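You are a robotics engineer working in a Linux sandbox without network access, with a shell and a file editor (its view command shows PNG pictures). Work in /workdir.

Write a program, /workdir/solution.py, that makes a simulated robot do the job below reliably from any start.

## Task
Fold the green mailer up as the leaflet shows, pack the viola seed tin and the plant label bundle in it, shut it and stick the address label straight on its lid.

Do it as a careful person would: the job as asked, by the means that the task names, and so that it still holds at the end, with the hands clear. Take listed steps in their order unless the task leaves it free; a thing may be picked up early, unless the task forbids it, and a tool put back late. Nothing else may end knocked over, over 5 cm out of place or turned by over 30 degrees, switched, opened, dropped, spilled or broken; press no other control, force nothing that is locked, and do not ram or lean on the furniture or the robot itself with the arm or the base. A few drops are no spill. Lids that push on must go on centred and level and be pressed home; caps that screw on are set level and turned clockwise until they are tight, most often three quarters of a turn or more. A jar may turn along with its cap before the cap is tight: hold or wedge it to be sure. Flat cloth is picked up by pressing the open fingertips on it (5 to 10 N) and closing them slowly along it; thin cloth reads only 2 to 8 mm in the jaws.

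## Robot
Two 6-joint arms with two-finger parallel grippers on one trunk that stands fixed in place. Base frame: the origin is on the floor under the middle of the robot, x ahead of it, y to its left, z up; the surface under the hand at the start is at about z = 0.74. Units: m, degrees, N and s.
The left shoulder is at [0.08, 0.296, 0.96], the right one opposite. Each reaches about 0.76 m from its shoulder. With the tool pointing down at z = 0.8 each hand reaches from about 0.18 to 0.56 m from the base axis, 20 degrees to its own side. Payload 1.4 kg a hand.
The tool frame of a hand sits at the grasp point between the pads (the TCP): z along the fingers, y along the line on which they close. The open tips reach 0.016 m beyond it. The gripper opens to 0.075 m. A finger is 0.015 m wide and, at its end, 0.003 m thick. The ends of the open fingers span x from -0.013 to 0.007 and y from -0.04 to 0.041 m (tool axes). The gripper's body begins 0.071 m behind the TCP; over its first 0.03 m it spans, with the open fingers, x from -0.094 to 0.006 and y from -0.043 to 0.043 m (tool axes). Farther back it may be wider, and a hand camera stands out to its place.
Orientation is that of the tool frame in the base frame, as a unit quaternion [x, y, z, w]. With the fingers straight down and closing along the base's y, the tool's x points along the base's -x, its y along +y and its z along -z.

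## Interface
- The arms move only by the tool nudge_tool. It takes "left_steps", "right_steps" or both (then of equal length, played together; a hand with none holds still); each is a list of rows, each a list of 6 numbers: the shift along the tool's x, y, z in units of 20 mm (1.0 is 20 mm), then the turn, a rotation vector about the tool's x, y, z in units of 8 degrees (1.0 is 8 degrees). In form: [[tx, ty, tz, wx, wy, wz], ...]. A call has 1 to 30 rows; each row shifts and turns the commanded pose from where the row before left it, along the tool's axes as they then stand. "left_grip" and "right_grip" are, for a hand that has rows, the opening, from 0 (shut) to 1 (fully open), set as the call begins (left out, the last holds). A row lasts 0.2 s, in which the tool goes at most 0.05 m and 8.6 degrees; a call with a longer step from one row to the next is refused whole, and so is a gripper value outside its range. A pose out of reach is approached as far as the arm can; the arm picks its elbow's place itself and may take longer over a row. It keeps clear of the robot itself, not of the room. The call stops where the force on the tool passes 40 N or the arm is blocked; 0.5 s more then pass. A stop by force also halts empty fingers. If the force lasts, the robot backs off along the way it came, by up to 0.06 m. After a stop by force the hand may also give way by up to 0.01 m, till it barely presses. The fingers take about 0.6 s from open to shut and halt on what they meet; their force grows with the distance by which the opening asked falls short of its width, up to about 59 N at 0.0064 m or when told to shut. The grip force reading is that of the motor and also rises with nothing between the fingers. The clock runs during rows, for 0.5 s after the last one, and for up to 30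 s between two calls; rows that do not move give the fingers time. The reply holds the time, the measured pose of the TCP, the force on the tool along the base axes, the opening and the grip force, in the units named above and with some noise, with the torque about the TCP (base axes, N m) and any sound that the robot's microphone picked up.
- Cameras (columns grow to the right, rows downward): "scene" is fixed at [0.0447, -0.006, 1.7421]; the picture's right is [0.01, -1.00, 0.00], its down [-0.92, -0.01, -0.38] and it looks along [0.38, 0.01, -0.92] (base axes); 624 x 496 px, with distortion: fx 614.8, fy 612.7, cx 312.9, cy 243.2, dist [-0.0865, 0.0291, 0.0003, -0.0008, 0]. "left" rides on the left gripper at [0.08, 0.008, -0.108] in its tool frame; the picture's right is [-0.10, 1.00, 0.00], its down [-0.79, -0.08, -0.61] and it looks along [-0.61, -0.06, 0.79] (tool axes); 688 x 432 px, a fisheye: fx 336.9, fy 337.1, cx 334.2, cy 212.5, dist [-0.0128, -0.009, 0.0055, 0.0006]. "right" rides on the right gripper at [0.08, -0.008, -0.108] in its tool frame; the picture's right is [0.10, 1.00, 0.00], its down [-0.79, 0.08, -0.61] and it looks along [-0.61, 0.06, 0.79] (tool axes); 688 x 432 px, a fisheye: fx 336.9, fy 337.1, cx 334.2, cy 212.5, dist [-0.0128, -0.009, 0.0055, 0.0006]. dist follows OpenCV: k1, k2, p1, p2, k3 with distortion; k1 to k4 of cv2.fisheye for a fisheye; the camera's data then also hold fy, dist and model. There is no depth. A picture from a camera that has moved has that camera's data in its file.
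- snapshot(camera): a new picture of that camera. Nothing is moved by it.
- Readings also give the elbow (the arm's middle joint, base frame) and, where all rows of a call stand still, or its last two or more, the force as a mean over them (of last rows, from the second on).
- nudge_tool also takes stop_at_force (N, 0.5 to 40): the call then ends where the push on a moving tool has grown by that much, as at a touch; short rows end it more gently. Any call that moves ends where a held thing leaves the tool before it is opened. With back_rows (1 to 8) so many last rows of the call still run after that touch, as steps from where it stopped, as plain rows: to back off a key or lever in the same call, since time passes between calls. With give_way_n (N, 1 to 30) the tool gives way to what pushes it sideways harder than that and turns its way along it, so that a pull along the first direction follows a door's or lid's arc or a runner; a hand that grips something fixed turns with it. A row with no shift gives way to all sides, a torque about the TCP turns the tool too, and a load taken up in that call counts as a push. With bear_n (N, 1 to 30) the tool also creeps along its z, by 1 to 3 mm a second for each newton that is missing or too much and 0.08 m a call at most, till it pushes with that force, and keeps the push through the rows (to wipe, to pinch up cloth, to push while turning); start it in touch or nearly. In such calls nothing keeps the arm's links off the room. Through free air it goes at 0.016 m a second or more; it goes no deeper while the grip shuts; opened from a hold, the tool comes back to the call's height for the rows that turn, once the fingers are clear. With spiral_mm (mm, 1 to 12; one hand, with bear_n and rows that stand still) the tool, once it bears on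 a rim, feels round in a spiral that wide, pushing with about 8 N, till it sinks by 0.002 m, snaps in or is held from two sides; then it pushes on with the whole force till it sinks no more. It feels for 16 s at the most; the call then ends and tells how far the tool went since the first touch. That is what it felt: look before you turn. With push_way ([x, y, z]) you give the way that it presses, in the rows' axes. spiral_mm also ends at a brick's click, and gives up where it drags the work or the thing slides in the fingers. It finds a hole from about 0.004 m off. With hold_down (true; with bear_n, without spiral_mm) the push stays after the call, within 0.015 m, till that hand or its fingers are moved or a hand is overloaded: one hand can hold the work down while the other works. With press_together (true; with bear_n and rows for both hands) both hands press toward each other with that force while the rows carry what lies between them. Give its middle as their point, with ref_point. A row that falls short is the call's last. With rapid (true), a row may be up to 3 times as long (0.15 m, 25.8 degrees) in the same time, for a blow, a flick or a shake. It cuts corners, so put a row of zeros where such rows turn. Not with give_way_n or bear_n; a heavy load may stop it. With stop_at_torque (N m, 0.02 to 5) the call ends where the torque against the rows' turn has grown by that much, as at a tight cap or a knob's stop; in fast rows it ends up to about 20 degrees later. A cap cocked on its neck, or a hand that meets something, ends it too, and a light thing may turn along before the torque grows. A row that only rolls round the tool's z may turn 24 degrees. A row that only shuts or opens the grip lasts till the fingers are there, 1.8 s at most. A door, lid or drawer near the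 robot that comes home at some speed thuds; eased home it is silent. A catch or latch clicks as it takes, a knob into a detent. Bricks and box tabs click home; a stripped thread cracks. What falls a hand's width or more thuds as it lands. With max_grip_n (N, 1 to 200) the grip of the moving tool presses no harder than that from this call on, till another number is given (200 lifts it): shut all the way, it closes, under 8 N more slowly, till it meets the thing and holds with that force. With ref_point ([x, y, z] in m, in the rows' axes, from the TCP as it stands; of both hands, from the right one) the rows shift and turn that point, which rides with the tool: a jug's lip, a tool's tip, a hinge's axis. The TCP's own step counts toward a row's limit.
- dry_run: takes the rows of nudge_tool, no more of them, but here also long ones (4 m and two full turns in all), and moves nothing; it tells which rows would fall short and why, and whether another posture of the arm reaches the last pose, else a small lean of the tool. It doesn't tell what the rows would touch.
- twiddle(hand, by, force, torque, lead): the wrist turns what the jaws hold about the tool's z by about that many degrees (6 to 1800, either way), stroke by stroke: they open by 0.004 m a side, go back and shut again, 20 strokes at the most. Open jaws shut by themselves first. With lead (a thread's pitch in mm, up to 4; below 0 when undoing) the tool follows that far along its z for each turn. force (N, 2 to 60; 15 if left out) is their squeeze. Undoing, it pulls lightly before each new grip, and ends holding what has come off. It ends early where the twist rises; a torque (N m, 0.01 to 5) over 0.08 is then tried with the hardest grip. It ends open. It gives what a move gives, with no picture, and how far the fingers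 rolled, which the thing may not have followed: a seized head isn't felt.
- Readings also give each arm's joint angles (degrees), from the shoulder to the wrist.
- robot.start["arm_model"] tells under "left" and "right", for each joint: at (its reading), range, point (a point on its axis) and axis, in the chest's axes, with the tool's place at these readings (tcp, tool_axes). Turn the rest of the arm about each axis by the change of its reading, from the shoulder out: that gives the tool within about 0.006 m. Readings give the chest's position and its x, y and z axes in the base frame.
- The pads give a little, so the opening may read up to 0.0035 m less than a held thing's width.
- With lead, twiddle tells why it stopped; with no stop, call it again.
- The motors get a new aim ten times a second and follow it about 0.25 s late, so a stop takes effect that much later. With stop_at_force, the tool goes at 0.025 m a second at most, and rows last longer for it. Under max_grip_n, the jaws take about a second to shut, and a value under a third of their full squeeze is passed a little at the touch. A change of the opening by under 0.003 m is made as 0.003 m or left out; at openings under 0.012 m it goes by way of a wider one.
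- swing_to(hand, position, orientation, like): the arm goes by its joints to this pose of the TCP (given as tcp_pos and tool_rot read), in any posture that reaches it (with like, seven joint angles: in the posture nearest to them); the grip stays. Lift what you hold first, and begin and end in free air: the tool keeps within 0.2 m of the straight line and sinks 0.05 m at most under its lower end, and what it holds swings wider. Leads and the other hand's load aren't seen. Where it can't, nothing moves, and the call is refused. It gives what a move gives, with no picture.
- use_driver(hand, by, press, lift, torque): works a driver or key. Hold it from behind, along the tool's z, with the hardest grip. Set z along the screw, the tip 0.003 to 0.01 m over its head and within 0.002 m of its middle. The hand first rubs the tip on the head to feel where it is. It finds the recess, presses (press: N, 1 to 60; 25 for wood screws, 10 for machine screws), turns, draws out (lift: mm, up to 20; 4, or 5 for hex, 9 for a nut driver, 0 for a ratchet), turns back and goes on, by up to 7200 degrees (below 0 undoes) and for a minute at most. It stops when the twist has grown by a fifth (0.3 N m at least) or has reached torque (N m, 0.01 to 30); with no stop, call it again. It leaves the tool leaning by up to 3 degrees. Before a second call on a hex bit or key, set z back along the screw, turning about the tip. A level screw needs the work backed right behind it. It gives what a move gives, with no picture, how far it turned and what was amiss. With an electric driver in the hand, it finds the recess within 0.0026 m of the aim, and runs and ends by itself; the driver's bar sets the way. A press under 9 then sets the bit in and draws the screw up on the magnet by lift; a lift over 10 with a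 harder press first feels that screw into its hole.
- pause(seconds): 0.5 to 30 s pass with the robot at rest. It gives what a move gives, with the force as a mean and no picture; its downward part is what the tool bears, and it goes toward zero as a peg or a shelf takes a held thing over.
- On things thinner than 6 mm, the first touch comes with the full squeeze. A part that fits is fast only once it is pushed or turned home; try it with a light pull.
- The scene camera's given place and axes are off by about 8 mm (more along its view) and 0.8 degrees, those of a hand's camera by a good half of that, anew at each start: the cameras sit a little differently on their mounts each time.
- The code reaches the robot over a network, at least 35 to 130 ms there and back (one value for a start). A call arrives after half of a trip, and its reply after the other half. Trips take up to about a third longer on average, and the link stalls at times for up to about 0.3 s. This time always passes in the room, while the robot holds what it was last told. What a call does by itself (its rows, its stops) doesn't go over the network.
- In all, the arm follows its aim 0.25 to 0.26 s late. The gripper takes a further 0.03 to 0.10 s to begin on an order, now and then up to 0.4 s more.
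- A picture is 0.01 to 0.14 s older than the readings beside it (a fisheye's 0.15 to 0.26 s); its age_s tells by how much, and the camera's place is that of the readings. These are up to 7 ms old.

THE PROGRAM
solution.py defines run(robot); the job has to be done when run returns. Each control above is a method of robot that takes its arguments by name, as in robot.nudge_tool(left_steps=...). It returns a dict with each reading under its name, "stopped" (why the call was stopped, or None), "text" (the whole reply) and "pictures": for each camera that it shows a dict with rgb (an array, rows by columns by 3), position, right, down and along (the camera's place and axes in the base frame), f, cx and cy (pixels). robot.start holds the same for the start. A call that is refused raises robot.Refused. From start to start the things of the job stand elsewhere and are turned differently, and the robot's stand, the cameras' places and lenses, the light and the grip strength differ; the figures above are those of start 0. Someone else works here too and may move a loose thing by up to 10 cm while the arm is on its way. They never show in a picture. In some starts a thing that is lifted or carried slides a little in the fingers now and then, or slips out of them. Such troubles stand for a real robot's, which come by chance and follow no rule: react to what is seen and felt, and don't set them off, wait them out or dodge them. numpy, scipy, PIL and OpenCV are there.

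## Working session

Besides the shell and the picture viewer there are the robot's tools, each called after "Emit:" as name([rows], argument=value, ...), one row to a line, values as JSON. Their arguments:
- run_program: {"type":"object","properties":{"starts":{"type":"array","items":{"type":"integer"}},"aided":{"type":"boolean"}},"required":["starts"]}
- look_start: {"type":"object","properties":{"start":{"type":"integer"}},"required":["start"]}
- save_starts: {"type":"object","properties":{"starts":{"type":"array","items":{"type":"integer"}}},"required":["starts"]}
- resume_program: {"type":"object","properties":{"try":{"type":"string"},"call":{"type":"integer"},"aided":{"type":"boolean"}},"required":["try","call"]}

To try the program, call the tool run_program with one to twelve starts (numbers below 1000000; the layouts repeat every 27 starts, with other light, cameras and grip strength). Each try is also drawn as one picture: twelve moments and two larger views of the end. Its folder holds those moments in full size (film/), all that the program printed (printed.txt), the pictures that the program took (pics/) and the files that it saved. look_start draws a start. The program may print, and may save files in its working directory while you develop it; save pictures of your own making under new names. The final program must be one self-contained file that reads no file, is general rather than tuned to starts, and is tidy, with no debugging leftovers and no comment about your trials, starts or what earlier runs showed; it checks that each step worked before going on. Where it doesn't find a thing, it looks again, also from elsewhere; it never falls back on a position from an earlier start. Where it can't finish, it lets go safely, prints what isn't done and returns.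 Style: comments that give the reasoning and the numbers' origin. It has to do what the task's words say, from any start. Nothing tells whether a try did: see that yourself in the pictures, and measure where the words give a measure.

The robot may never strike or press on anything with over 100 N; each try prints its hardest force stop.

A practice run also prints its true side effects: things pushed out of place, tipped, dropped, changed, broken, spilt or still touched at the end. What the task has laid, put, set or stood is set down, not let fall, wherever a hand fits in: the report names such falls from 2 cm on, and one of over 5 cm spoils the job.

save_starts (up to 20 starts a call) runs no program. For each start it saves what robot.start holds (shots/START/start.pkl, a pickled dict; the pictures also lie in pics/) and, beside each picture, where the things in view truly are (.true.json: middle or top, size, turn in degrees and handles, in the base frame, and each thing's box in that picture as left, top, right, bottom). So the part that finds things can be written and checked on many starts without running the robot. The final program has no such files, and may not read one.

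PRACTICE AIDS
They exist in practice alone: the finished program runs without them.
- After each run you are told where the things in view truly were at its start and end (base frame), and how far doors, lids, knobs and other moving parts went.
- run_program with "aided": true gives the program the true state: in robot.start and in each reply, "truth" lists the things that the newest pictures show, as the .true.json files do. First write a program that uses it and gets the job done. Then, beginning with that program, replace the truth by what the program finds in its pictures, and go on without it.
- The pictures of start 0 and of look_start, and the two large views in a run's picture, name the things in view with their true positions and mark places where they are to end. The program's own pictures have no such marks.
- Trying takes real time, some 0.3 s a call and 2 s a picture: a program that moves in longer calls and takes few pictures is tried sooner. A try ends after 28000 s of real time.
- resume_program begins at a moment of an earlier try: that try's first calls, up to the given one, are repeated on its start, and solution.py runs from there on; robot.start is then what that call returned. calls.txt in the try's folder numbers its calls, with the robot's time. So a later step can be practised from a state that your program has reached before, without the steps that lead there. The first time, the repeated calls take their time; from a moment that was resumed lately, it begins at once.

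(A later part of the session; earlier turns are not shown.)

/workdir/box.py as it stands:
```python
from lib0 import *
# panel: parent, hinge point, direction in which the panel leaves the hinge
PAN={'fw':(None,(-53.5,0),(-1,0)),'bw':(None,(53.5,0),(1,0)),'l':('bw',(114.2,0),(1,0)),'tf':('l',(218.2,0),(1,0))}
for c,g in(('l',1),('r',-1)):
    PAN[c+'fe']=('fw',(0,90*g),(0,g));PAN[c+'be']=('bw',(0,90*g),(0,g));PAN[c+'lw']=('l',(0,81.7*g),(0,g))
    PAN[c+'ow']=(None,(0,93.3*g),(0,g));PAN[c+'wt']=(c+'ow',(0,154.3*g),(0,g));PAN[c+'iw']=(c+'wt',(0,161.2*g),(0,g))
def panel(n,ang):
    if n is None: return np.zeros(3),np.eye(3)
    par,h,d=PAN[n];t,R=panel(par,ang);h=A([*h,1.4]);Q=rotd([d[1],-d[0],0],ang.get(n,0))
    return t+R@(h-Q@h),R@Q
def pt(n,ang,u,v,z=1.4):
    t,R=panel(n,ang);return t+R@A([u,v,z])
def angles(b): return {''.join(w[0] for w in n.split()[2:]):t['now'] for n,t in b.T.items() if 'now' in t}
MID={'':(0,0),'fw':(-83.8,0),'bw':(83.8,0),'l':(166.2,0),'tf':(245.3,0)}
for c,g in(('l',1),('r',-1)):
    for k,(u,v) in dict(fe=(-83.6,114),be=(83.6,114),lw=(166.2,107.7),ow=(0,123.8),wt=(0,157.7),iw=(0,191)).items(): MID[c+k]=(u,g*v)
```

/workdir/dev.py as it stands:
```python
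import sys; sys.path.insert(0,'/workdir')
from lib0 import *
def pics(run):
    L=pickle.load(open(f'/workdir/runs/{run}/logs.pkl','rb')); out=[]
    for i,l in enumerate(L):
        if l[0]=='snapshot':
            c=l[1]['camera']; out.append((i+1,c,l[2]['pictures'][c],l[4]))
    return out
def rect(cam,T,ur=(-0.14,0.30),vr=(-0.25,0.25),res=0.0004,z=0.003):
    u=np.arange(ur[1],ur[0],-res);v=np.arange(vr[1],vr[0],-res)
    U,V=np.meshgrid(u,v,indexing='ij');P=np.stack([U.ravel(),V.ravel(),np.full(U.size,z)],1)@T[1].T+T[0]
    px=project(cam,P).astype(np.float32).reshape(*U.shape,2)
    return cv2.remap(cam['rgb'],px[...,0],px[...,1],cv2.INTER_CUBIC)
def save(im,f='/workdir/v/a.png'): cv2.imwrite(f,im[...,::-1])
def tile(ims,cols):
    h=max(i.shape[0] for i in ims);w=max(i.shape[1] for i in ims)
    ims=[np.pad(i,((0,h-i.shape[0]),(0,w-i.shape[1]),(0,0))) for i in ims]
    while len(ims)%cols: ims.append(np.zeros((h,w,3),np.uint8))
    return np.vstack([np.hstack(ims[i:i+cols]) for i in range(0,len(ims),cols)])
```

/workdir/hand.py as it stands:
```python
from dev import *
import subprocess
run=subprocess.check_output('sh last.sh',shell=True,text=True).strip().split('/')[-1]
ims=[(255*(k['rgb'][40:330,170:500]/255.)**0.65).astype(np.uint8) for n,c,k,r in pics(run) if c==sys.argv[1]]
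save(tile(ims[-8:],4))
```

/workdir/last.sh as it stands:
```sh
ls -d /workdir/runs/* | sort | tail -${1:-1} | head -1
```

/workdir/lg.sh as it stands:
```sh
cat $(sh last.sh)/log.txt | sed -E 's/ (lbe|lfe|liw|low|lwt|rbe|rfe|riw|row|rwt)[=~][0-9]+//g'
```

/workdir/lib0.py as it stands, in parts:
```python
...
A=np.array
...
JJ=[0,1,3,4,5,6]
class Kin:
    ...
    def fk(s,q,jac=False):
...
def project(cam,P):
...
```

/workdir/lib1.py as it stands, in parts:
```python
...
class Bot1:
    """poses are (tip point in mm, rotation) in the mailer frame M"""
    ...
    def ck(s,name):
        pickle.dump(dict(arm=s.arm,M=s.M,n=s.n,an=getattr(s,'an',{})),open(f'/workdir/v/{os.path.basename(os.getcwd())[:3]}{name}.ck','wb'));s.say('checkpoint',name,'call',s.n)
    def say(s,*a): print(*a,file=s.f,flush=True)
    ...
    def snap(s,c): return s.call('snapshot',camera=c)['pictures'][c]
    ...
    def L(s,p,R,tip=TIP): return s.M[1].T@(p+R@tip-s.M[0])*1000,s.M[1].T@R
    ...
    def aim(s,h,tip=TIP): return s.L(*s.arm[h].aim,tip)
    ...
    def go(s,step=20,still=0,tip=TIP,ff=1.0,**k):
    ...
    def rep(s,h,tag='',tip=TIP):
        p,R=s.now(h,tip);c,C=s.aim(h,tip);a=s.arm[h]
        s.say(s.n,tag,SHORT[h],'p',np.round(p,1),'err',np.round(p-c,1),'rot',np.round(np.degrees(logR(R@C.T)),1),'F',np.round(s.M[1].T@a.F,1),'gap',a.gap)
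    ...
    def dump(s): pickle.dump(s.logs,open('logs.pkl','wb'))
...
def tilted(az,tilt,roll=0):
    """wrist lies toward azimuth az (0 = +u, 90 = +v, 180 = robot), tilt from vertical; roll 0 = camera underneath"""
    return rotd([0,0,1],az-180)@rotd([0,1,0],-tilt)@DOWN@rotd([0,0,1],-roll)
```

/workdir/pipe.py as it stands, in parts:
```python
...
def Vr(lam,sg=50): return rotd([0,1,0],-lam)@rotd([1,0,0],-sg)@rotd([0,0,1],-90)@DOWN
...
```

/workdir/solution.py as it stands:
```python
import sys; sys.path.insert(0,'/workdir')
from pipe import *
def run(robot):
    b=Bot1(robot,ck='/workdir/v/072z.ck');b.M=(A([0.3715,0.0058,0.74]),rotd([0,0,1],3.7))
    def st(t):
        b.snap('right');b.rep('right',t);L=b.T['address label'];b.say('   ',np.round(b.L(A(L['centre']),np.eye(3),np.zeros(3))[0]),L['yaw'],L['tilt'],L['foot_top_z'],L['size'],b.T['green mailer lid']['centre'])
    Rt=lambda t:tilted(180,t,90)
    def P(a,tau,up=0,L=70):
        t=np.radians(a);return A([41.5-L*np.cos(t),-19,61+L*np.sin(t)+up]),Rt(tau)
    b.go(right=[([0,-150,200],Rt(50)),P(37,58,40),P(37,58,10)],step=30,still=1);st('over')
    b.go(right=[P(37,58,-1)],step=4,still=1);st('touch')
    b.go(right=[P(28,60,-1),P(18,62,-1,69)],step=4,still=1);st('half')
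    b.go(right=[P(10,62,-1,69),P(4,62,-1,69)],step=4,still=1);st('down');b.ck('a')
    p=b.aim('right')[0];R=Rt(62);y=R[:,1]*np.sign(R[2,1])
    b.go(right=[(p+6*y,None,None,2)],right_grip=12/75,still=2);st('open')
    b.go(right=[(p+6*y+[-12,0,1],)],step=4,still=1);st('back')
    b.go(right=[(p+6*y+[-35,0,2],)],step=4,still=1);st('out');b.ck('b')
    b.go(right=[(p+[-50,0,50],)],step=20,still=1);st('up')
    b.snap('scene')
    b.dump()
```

```bash
cd /workdir; sh lg.sh; python hand.py right
```

```text
282 over R p [-16.5 -19.3 108.7] err [-2.1 -0.3 -4.4] rot [0.3 0.8 0. ] F [ 0.5 -0.4  1.6] gap 0.0003
    [  6. -21.  94.] -85.0 39 [0.807, 0.86] [0.06, 0.085, 0.0] [0.372, 0.006, 0.8]
284 touch R p [-17.8 -20.3  97.5] err [-3.4 -1.3 -4.7] rot [-0.1  1.   0.1] F [0.8 0.8 0.8] gap 0.0003
    [  7. -22.  86.] -85.0 31 [0.804, 0.848] [0.06, 0.085, 0.0] [0.372, 0.006, 0.8]
286 half R p [-27.3 -19.2  77. ] err [-3.2 -0.2 -4.3] rot [-0.4  0.8  0.1] F [0.2 1.3 0.2] gap 0.0003
    [  1. -21.  75.] -85.0 14 [0.803, 0.827] [0.06, 0.085, 0.0] [0.372, 0.006, 0.8]
288 down R p [-31.3 -20.8  64.4] err [-4.  -1.8 -0.4] rot [-0.4  0.1 -0.4] F [-0.4 -1.   2.9] gap 0.0003
    [ -2. -23.  68.] -85.0 3 [0.801, 0.815] [0.06, 0.085, 0.0] [0.37, 0.004, 0.8]
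checkpoint a call 288
290 open R p [-28.1 -20.3  67.9] err [-3.6 -1.3 -2.3] rot [-0.7  0.6  0.2] F [ 0.7 -0.4 -0.9] gap 0.0122
    [ -3. -22.  67.] -86.0 1 [0.802, 0.813] [0.06, 0.085, 0.0] [0.37, 0.005, 0.8]
292 back R p [-38.6 -18.4  69.3] err [-2.1  0.6 -1.8] rot [-0.1  0.7 -0. ] F [ 0.9  1.2 -1.9] gap 0.0122
    [-11. -22.  68.] -87.0 10 [0.802, 0.814] [0.06, 0.085, 0.0] [0.363, 0.004, 0.8]
294 out R p [-62.8 -18.7  70.2] err [-3.2  0.3 -1.9] rot [-0.1  0.6  0.1] F [ 0.4  0.3 -1.4] gap 0.0122
    [-35. -26.  69.] -91.0 11 [0.802, 0.815] [0.06, 0.085, 0.0] [0.341, -0.001, 0.8]
checkpoint b call 294
296 up R p [-80.3 -18.5 112.6] err [-2.9  0.5 -2.2] rot [-0.   0.9 -0.1] F [ 0.8 -0.5 -0.7] gap 0.0122
    [-65. -30.  96.] -101.0 78 [0.813, 0.858] [0.06, 0.085, 0.0] [0.303, -0.007, 0.811]
```

View /workdir/v/a.png

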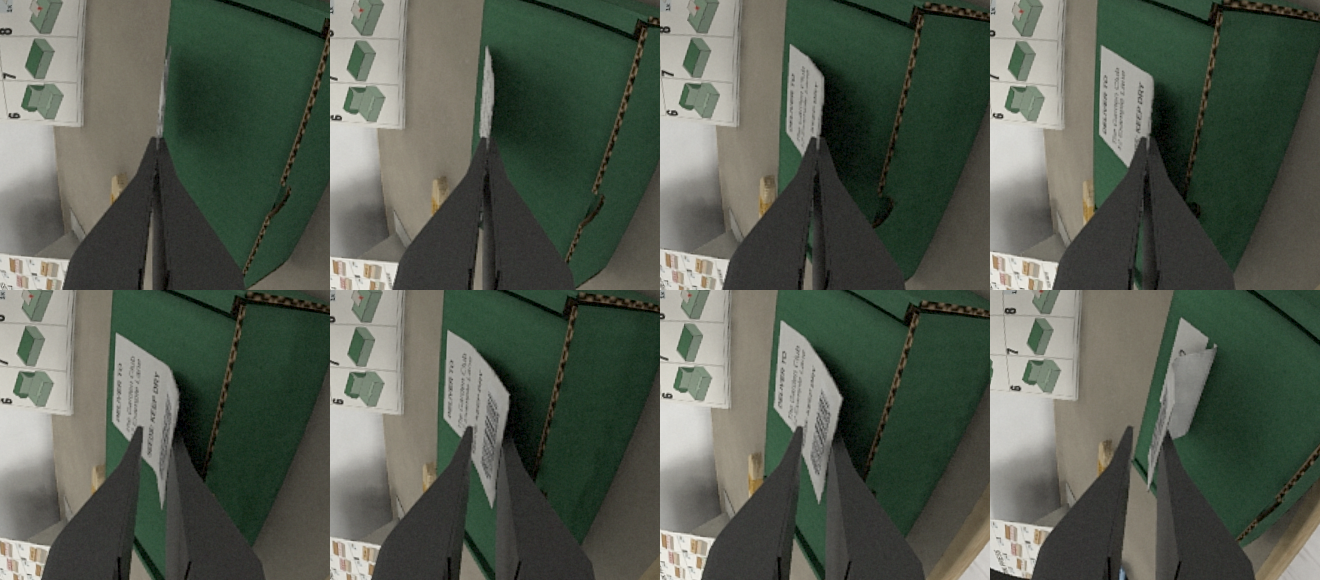

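```bash
cd /workdir; cat > exp/e59.py <<'E'
import sys; sys.path.insert(0,'/workdir')
from pipe import *
def run(robot):
    b=Bot1(robot,ck='/workdir/v/073a.ck')
    def st(t):
        b.snap('right');b.rep('right',t);L=b.T['address label'];b.say('   ',np.round(b.L(A(L['centre']),np.eye(3),np.zeros(3))[0]),L['yaw'],L['tilt'],L['foot_top_z'],L['size'],b.T['green mailer lid']['centre'],b.arm['left'].F)
    Rt=lambda t:tilted(180,t,90);RL=Vr(-5,30)
    b.go(left=[([20,120,160],RL),([8,-15,100],),([8,-15,68],),([8,-15,60],None,None,3),(None,None,[0,0,-10],3)],left_grip=0);b.rep('left');st('pin');b.ck('a')
    p=b.aim('right')[0];R=Rt(62);y=R[:,1]*np.sign(R[2,1])
    b.go(right=[(p+6*y,None,None,2)],right_grip=12/75,still=2);st('open')
    for d in(8,16,26,40):
        b.go(right=[(p+6*y+[-d,0,0],)],step=4,still=1);st(d)
    b.ck('b')
    b.go(right=[(p+[-60,0,30],)],step=20,still=1);st('up')
    b.dump()
E
cp exp/e59.py solution.py
```

```text
(no output)
```

Emit:
resume_program(try="073_start18", call=288, aided=true)

```text
start 18: the program ran to its end; ended at 741 s after 14 calls; force stops 0; side effects: sp label is still touched; picture: runs/074_start18/film.png
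truly, at the start (base frame, m): green mailer middle [0.361, 0.026, 0.741], turned -80.0 degrees; viola seed tin middle [0.336, 0.333, 0.748], turned -84.0 degrees; green mailer inside top [0.365, 0.027, 0.743], turned -80.0 degrees; plant label bundle middle [0.573, 0.271, 0.748], turned 88.0 degrees; address label middle [0.583, -0.3, 0.815], turned -84.0 degrees; green mailer left inner wall middle [0.327, 0.214, 0.741], turned to 0.0 degrees (shut 90.0, open 0.0); green mailer left wall top middle [0.333, 0.182, 0.741], turned to 0.0 degrees (shut 90.0, open 0.0); green mailer left outer wall middle [0.339, 0.148, 0.741], turned to -0.0 degrees (shut 90.0, open 0.0); green mailer left front ear middle [0.259, 0.123, 0.741], turned to -0.0 degrees (shut 90.0, open 0.0); green mailer left back ear middle [0.422, 0.152, 0.741], turned to 0.0 degrees (shut 90.0, open 0.0); green mailer right front ear middle [0.3, -0.1, 0.741], turned to -0.0 degrees (shut 90.0, open 0.0); green mailer front wall middle [0.278, 0.011, 0.741], turned to 0.0 degrees (shut 90.0, open 0.0); green mailer right outer wall middle [0.383, -0.096, 0.741], turned to -0.0 degrees (shut 90.0, open 0.0); green mailer right wall top middle [0.389, -0.129, 0.741], turned to 0.0 degrees (shut 90.0, open 0.0); green mailer right inner wall middle [0.395, -0.162, 0.741], turned to 0.0 degrees (shut 90.0, open 0.0); green mailer left lid wing middle [0.506, 0.158, 0.741], turned to 0.0 degrees (shut 90.0, open 0.0)
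truly, at the end (base frame, m): green mailer middle [0.37, 0.004, 0.741], turned -87.0 degrees; viola seed tin middle [0.336, 0.333, 0.748], turned -84.0 degrees; plant label bundle middle [0.573, 0.271, 0.748], turned 88.0 degrees; address label middle [0.369, -0.017, 0.802], turned -85.0 degrees; green mailer lid middle [0.37, 0.004, 0.8], turned to 91.3 degrees (shut 90.0, open 0.0); green mailer back wall middle [0.422, 0.007, 0.772], turned to 91.2 degrees (shut 90.0, open 0.0); green mailer tuck flap middle [0.319, 0.001, 0.771], turned to 88.2 degrees (shut 90.0, open 0.0); green mailer front wall middle [0.316, 0.001, 0.772], turned to 89.2 degrees (shut 90.0, open 0.0); green mailer left wall top middle [0.365, 0.094, 0.803], turned to 84.5 degrees (shut 90.0, open 0.0); green mailer right lid wing middle [0.375, -0.076, 0.778], turned to 96.0 degrees (shut 90.0, open 0.0); green mailer right wall top middle [0.375, -0.086, 0.803], turned to 83.6 degrees (shut 90.0, open 0.0); green mailer left inner wall middle [0.365, 0.09, 0.773], turned to 94.8 degrees (shut 90.0, open 0.0); green mailer right inner wall middle [0.374, -0.083, 0.773], turned to 95.7 degrees (shut 90.0, open 0.0); green mailer left outer wall middle [0.365, 0.097, 0.772], turned to 89.6 degrees (shut 90.0, open 0.0); green mailer right outer wall middle [0.375, -0.09, 0.772], turned to 89.6 degrees (shut 90.0, open 0.0); green mailer right front ear middle [0.344, -0.088, 0.771], turned to 89.5 degrees (shut 90.0, open 0.0)
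truly, parts that move: green mailer left inner wall turns from 90 (shut) to 0 (open) degrees: 0 at the start, 0 to 94.8 on the way, 94.8 at the end; green mailer left wall top turns from 90 (shut) to 0 (open) degrees: 0 at the start, 0 to 84.5 on the way, 84.5 at the end; green mailer left outer wall turns from 90 (shut) to 0 (open) degrees: -0 at the start, -0 to 89.6 on the way, 89.6 at the end; green mailer left front ear turns from 90 (shut) to 0 (open) degrees: -0 at the start, -0 to -0 on the way, -0 at the end; green mailer left back ear turns from 90 (shut) to 0 (open) degrees: 0 at the start, 0 to 0 on the way, 0 at the end; green mailer right front ear turns from 90 (shut) to 0 (open) degrees: -0 at the start, -0 to 89.5 on the way, 89.5 at the end; green mailer front wall turns from 90 (shut) to 0 (open) degrees: 0 at the start, 0 to 89.2 on the way, 89.2 at the end; green mailer right outer wall turns from 90 (shut) to 0 (open) degrees: -0 at the start, -0 to 89.6 on the way, 89.6 at the end
```

```bash
cd /workdir; sh lg.sh; python hand.py right
```

```text
289  L p [  6.1 -13.   60.1] err [-1.9  2.   0.1] rot [0.6 0.4 0.4] F [ 0.4  1.2 18.3] gap 0.0003
290 pin R p [-31.4 -21.   64.3] err [-4.1 -2.  -0.5] rot [-0.4  0.3 -0.5] F [ 1.2 -0.5  1.1] gap 0.0003
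    [ -3. -23.  68.] -85.0 3 [0.801, 0.815] [0.06, 0.085, 0.0] [0.37, 0.004, 0.8] [ 0.3  1.2 18.3]
checkpoint a call 290
292 open R p [-28.3 -19.6  67.8] err [-3.8 -0.6 -2.4] rot [-0.5  1.   0.2] F [ 0.3  0.3 -1.7] gap 0.0122
    [ -3. -23.  67.] -85.0 3 [0.801, 0.812] [0.06, 0.085, 0.0] [0.37, 0.004, 0.8] [-0.5  1.2 17.9]
294 8 R p [-35.4 -18.4  68.5] err [-2.9  0.6 -1.7] rot [ 0.1  0.5 -0.2] F [ 1.3  1.9 -0.9] gap 0.0122
    [ -3. -23.  66.] -85.0 3 [0.801, 0.811] [0.06, 0.085, 0.0] [0.37, 0.004, 0.8] [ 0.4  2.1 18.5]
296 16 R p [-44.2 -19.1  67.6] err [-3.6 -0.1 -2.5] rot [-0.   0.6 -0. ] F [ 0.7  0.6 -0.5] gap 0.0122
    [ -4. -23.  62.] -85.0 3 [0.8, 0.804] [0.06, 0.085, 0.0] [0.37, 0.004, 0.8] [ 0.4  1.7 18.2]
298 26 R p [-53.8 -18.7  69.1] err [-3.3  0.3 -1. ] rot [ 0.1  0.4 -0.1] F [ 0.6  0.4 -2.1] gap 0.0122
    [ -4. -23.  62.] -85.0 3 [0.8, 0.804] [0.06, 0.085, 0.0] [0.37, 0.004, 0.8] [-0.3  2.2 18.1]
300 40 R p [-67.3 -19.6  68.6] err [-2.8 -0.6 -1.5] rot [-0.1  0.4 -0. ] F [ 0.5 -0.8 -1.1] gap 0.0122
    [ -4. -23.  62.] -85.0 3 [0.8, 0.804] [0.06, 0.085, 0.0] [0.37, 0.004, 0.8] [ 0.9  1.2 17.6]
checkpoint b call 300
302 up R p [-89.6 -18.3  94.9] err [-2.3  0.7  0.1] rot [0.1 0.9 0.2] F [ 0.4 -0.3 -1. ] gap 0.0122
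    [ -4. -23.  62.] -85.0 3 [0.8, 0.804] [0.06, 0.085, 0.0] [0.37, 0.004, 0.8] [-0.4  1.2 17.9]
```

View /workdir/v/a.png

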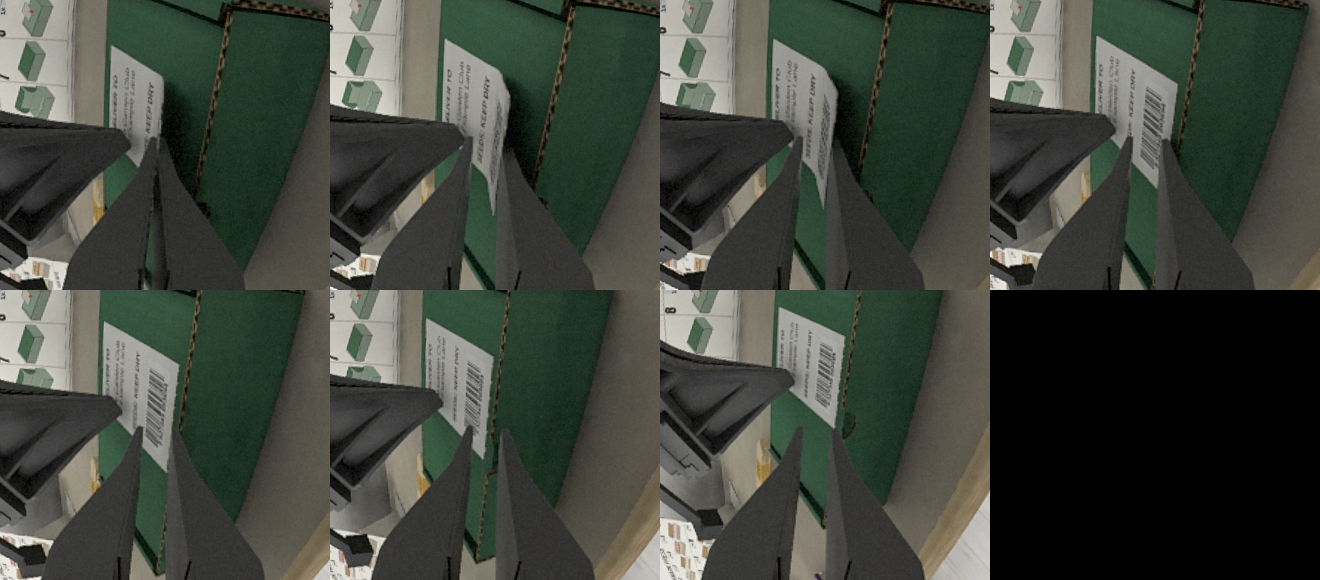

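```bash
cd /workdir
python - <<'E'
from dev import *
from geo import KK
P=pics('063_start18');ims=[]
for (n,c,k,r),h in ((P[0],'right'),(P[1],'left'),(P[5],'right')):
    K=KK[h];q=np.radians(A(r[h+'_joint angles'])[JJ]);p,R,J,Pj=K.fk(q,True);ax=J[3:,4]
    w=Pj[4]-ax*((Pj[4]-Pj[5])@ax);print(np.round((Pj-p)@R*1000),np.round(ax@R,2),np.round((w-p)@R*1000))
    c0=project(k,w)[0].astype(int);x0,y0=max(0,c0[0]-80),c0[1]-90
    im=cv2.resize((255*(k['rgb'][y0:y0+190,x0:x0+160]/255.)**0.6).astype(np.uint8),None,fx=3,fy=3,interpolation=cv2.INTER_CUBIC)
    for Q,col in [(Pj[3],(0,0,255)),(p,(0,255,0))]+[(w+ax*t,(255,0,0)) for t in np.arange(0,.13,.02)]:
        z=(project(k,Q)[0]-[x0,y0]+.5)*3;cv2.circle(im,(int(z[0]),int(z[1])),3,col,-1)
    ims.append(im)
save(tile(ims,3))
E
```

```text
[[ 153.  280. -212.]
 [ 125.  265. -244.]
 [ -40.  175. -430.]
 [ -66.   17. -235.]
 [ -68.  -31. -166.]
 [ -44.    0. -131.]] [0.62 0.78 0.  ] [ -44.    0. -166.]
[[ 279.  194. -238.]
 [ 277.  149. -245.]
 [ 241. -110. -280.]
 [  17.  -33. -192.]
 [ -63.  -35. -166.]
 [ -44.    0. -131.]] [-0.48 -0.88  0.  ] [ -44.    0. -166.]
[[  88.  273.  -93.]
 [  64.  255. -127.]
 [ -62.  230. -357.]
 [ -74.   11. -233.]
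 [ -57.  -37. -166.]
 [ -44.    0. -131.]] [0.33 0.94 0.  ] [ -44.    0. -166.]
```

View /workdir/v/a.png

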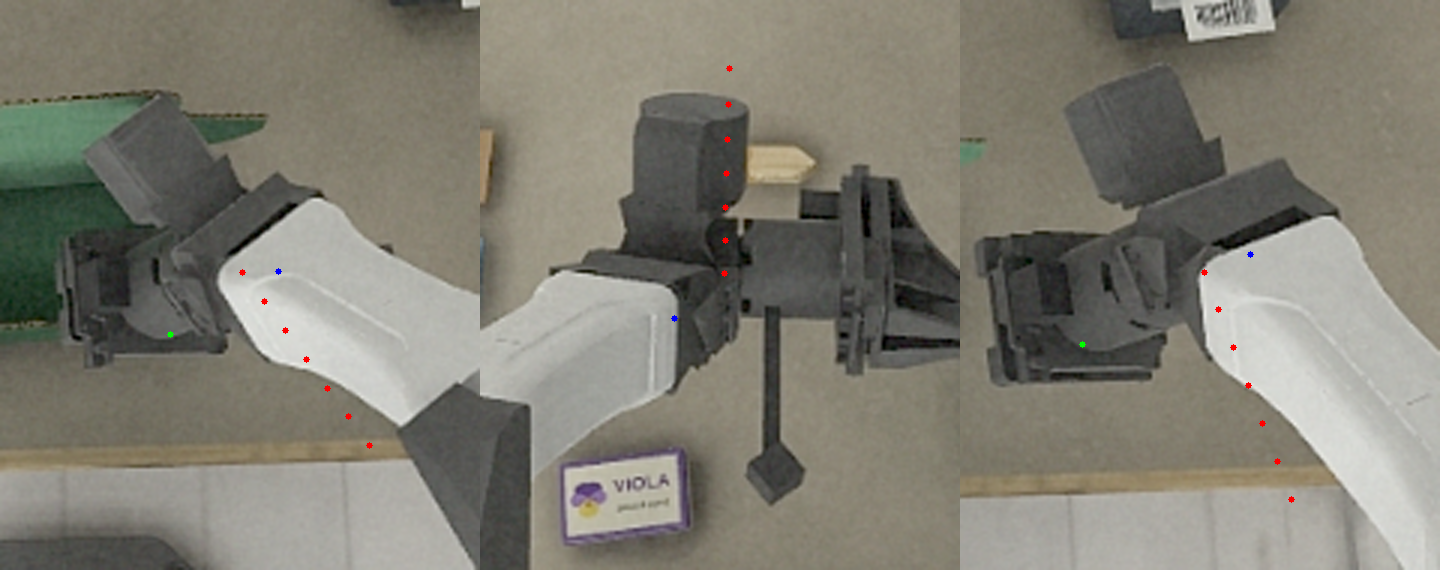

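```bash
cd /workdir; ls; wc -l *.py
```

```text
__pycache__
box.py
cal1.py
cal2.py
cal3.py
dev.py
exp
fit0.py
fr.py
fr2.py
g1.py
g10.py
g11.py
g12.py
g13.py
g14.py
g15.py
g16.py
g17.py
g2.py
g3.py
g4.py
g5.py
g6.py
g7.py
g8.py
g9.py
geo.py
hand.py
last.sh
lg.sh
lib0.py
lib1.py
mont.py
pics
pipe.py
runs
shots
show.py
solution.py
start0
tc.py
v
vu.py
   16 box.py
    9 cal1.py
   26 cal2.py
   28 cal3.py
   19 dev.py
   61 fit0.py
   26 fr.py
   18 fr2.py
   11 g1.py
    4 g10.py
   13 g11.py
   13 g12.py
    8 g13.py
    8 g14.py
   11 g15.py
    8 g16.py
   18 g17.py
    9 g2.py
    9 g3.py
   10 g4.py
    4 g5.py
   20 g6.py
   13 g7.py
   18 g8.py
    8 g9.py
   72 geo.py
    5 hand.py
   95 lib0.py
  144 lib1.py
   12 mont.py
  302 pipe.py
    9 show.py
   15 solution.py
    6 tc.py
   20 vu.py
 1068 total
```

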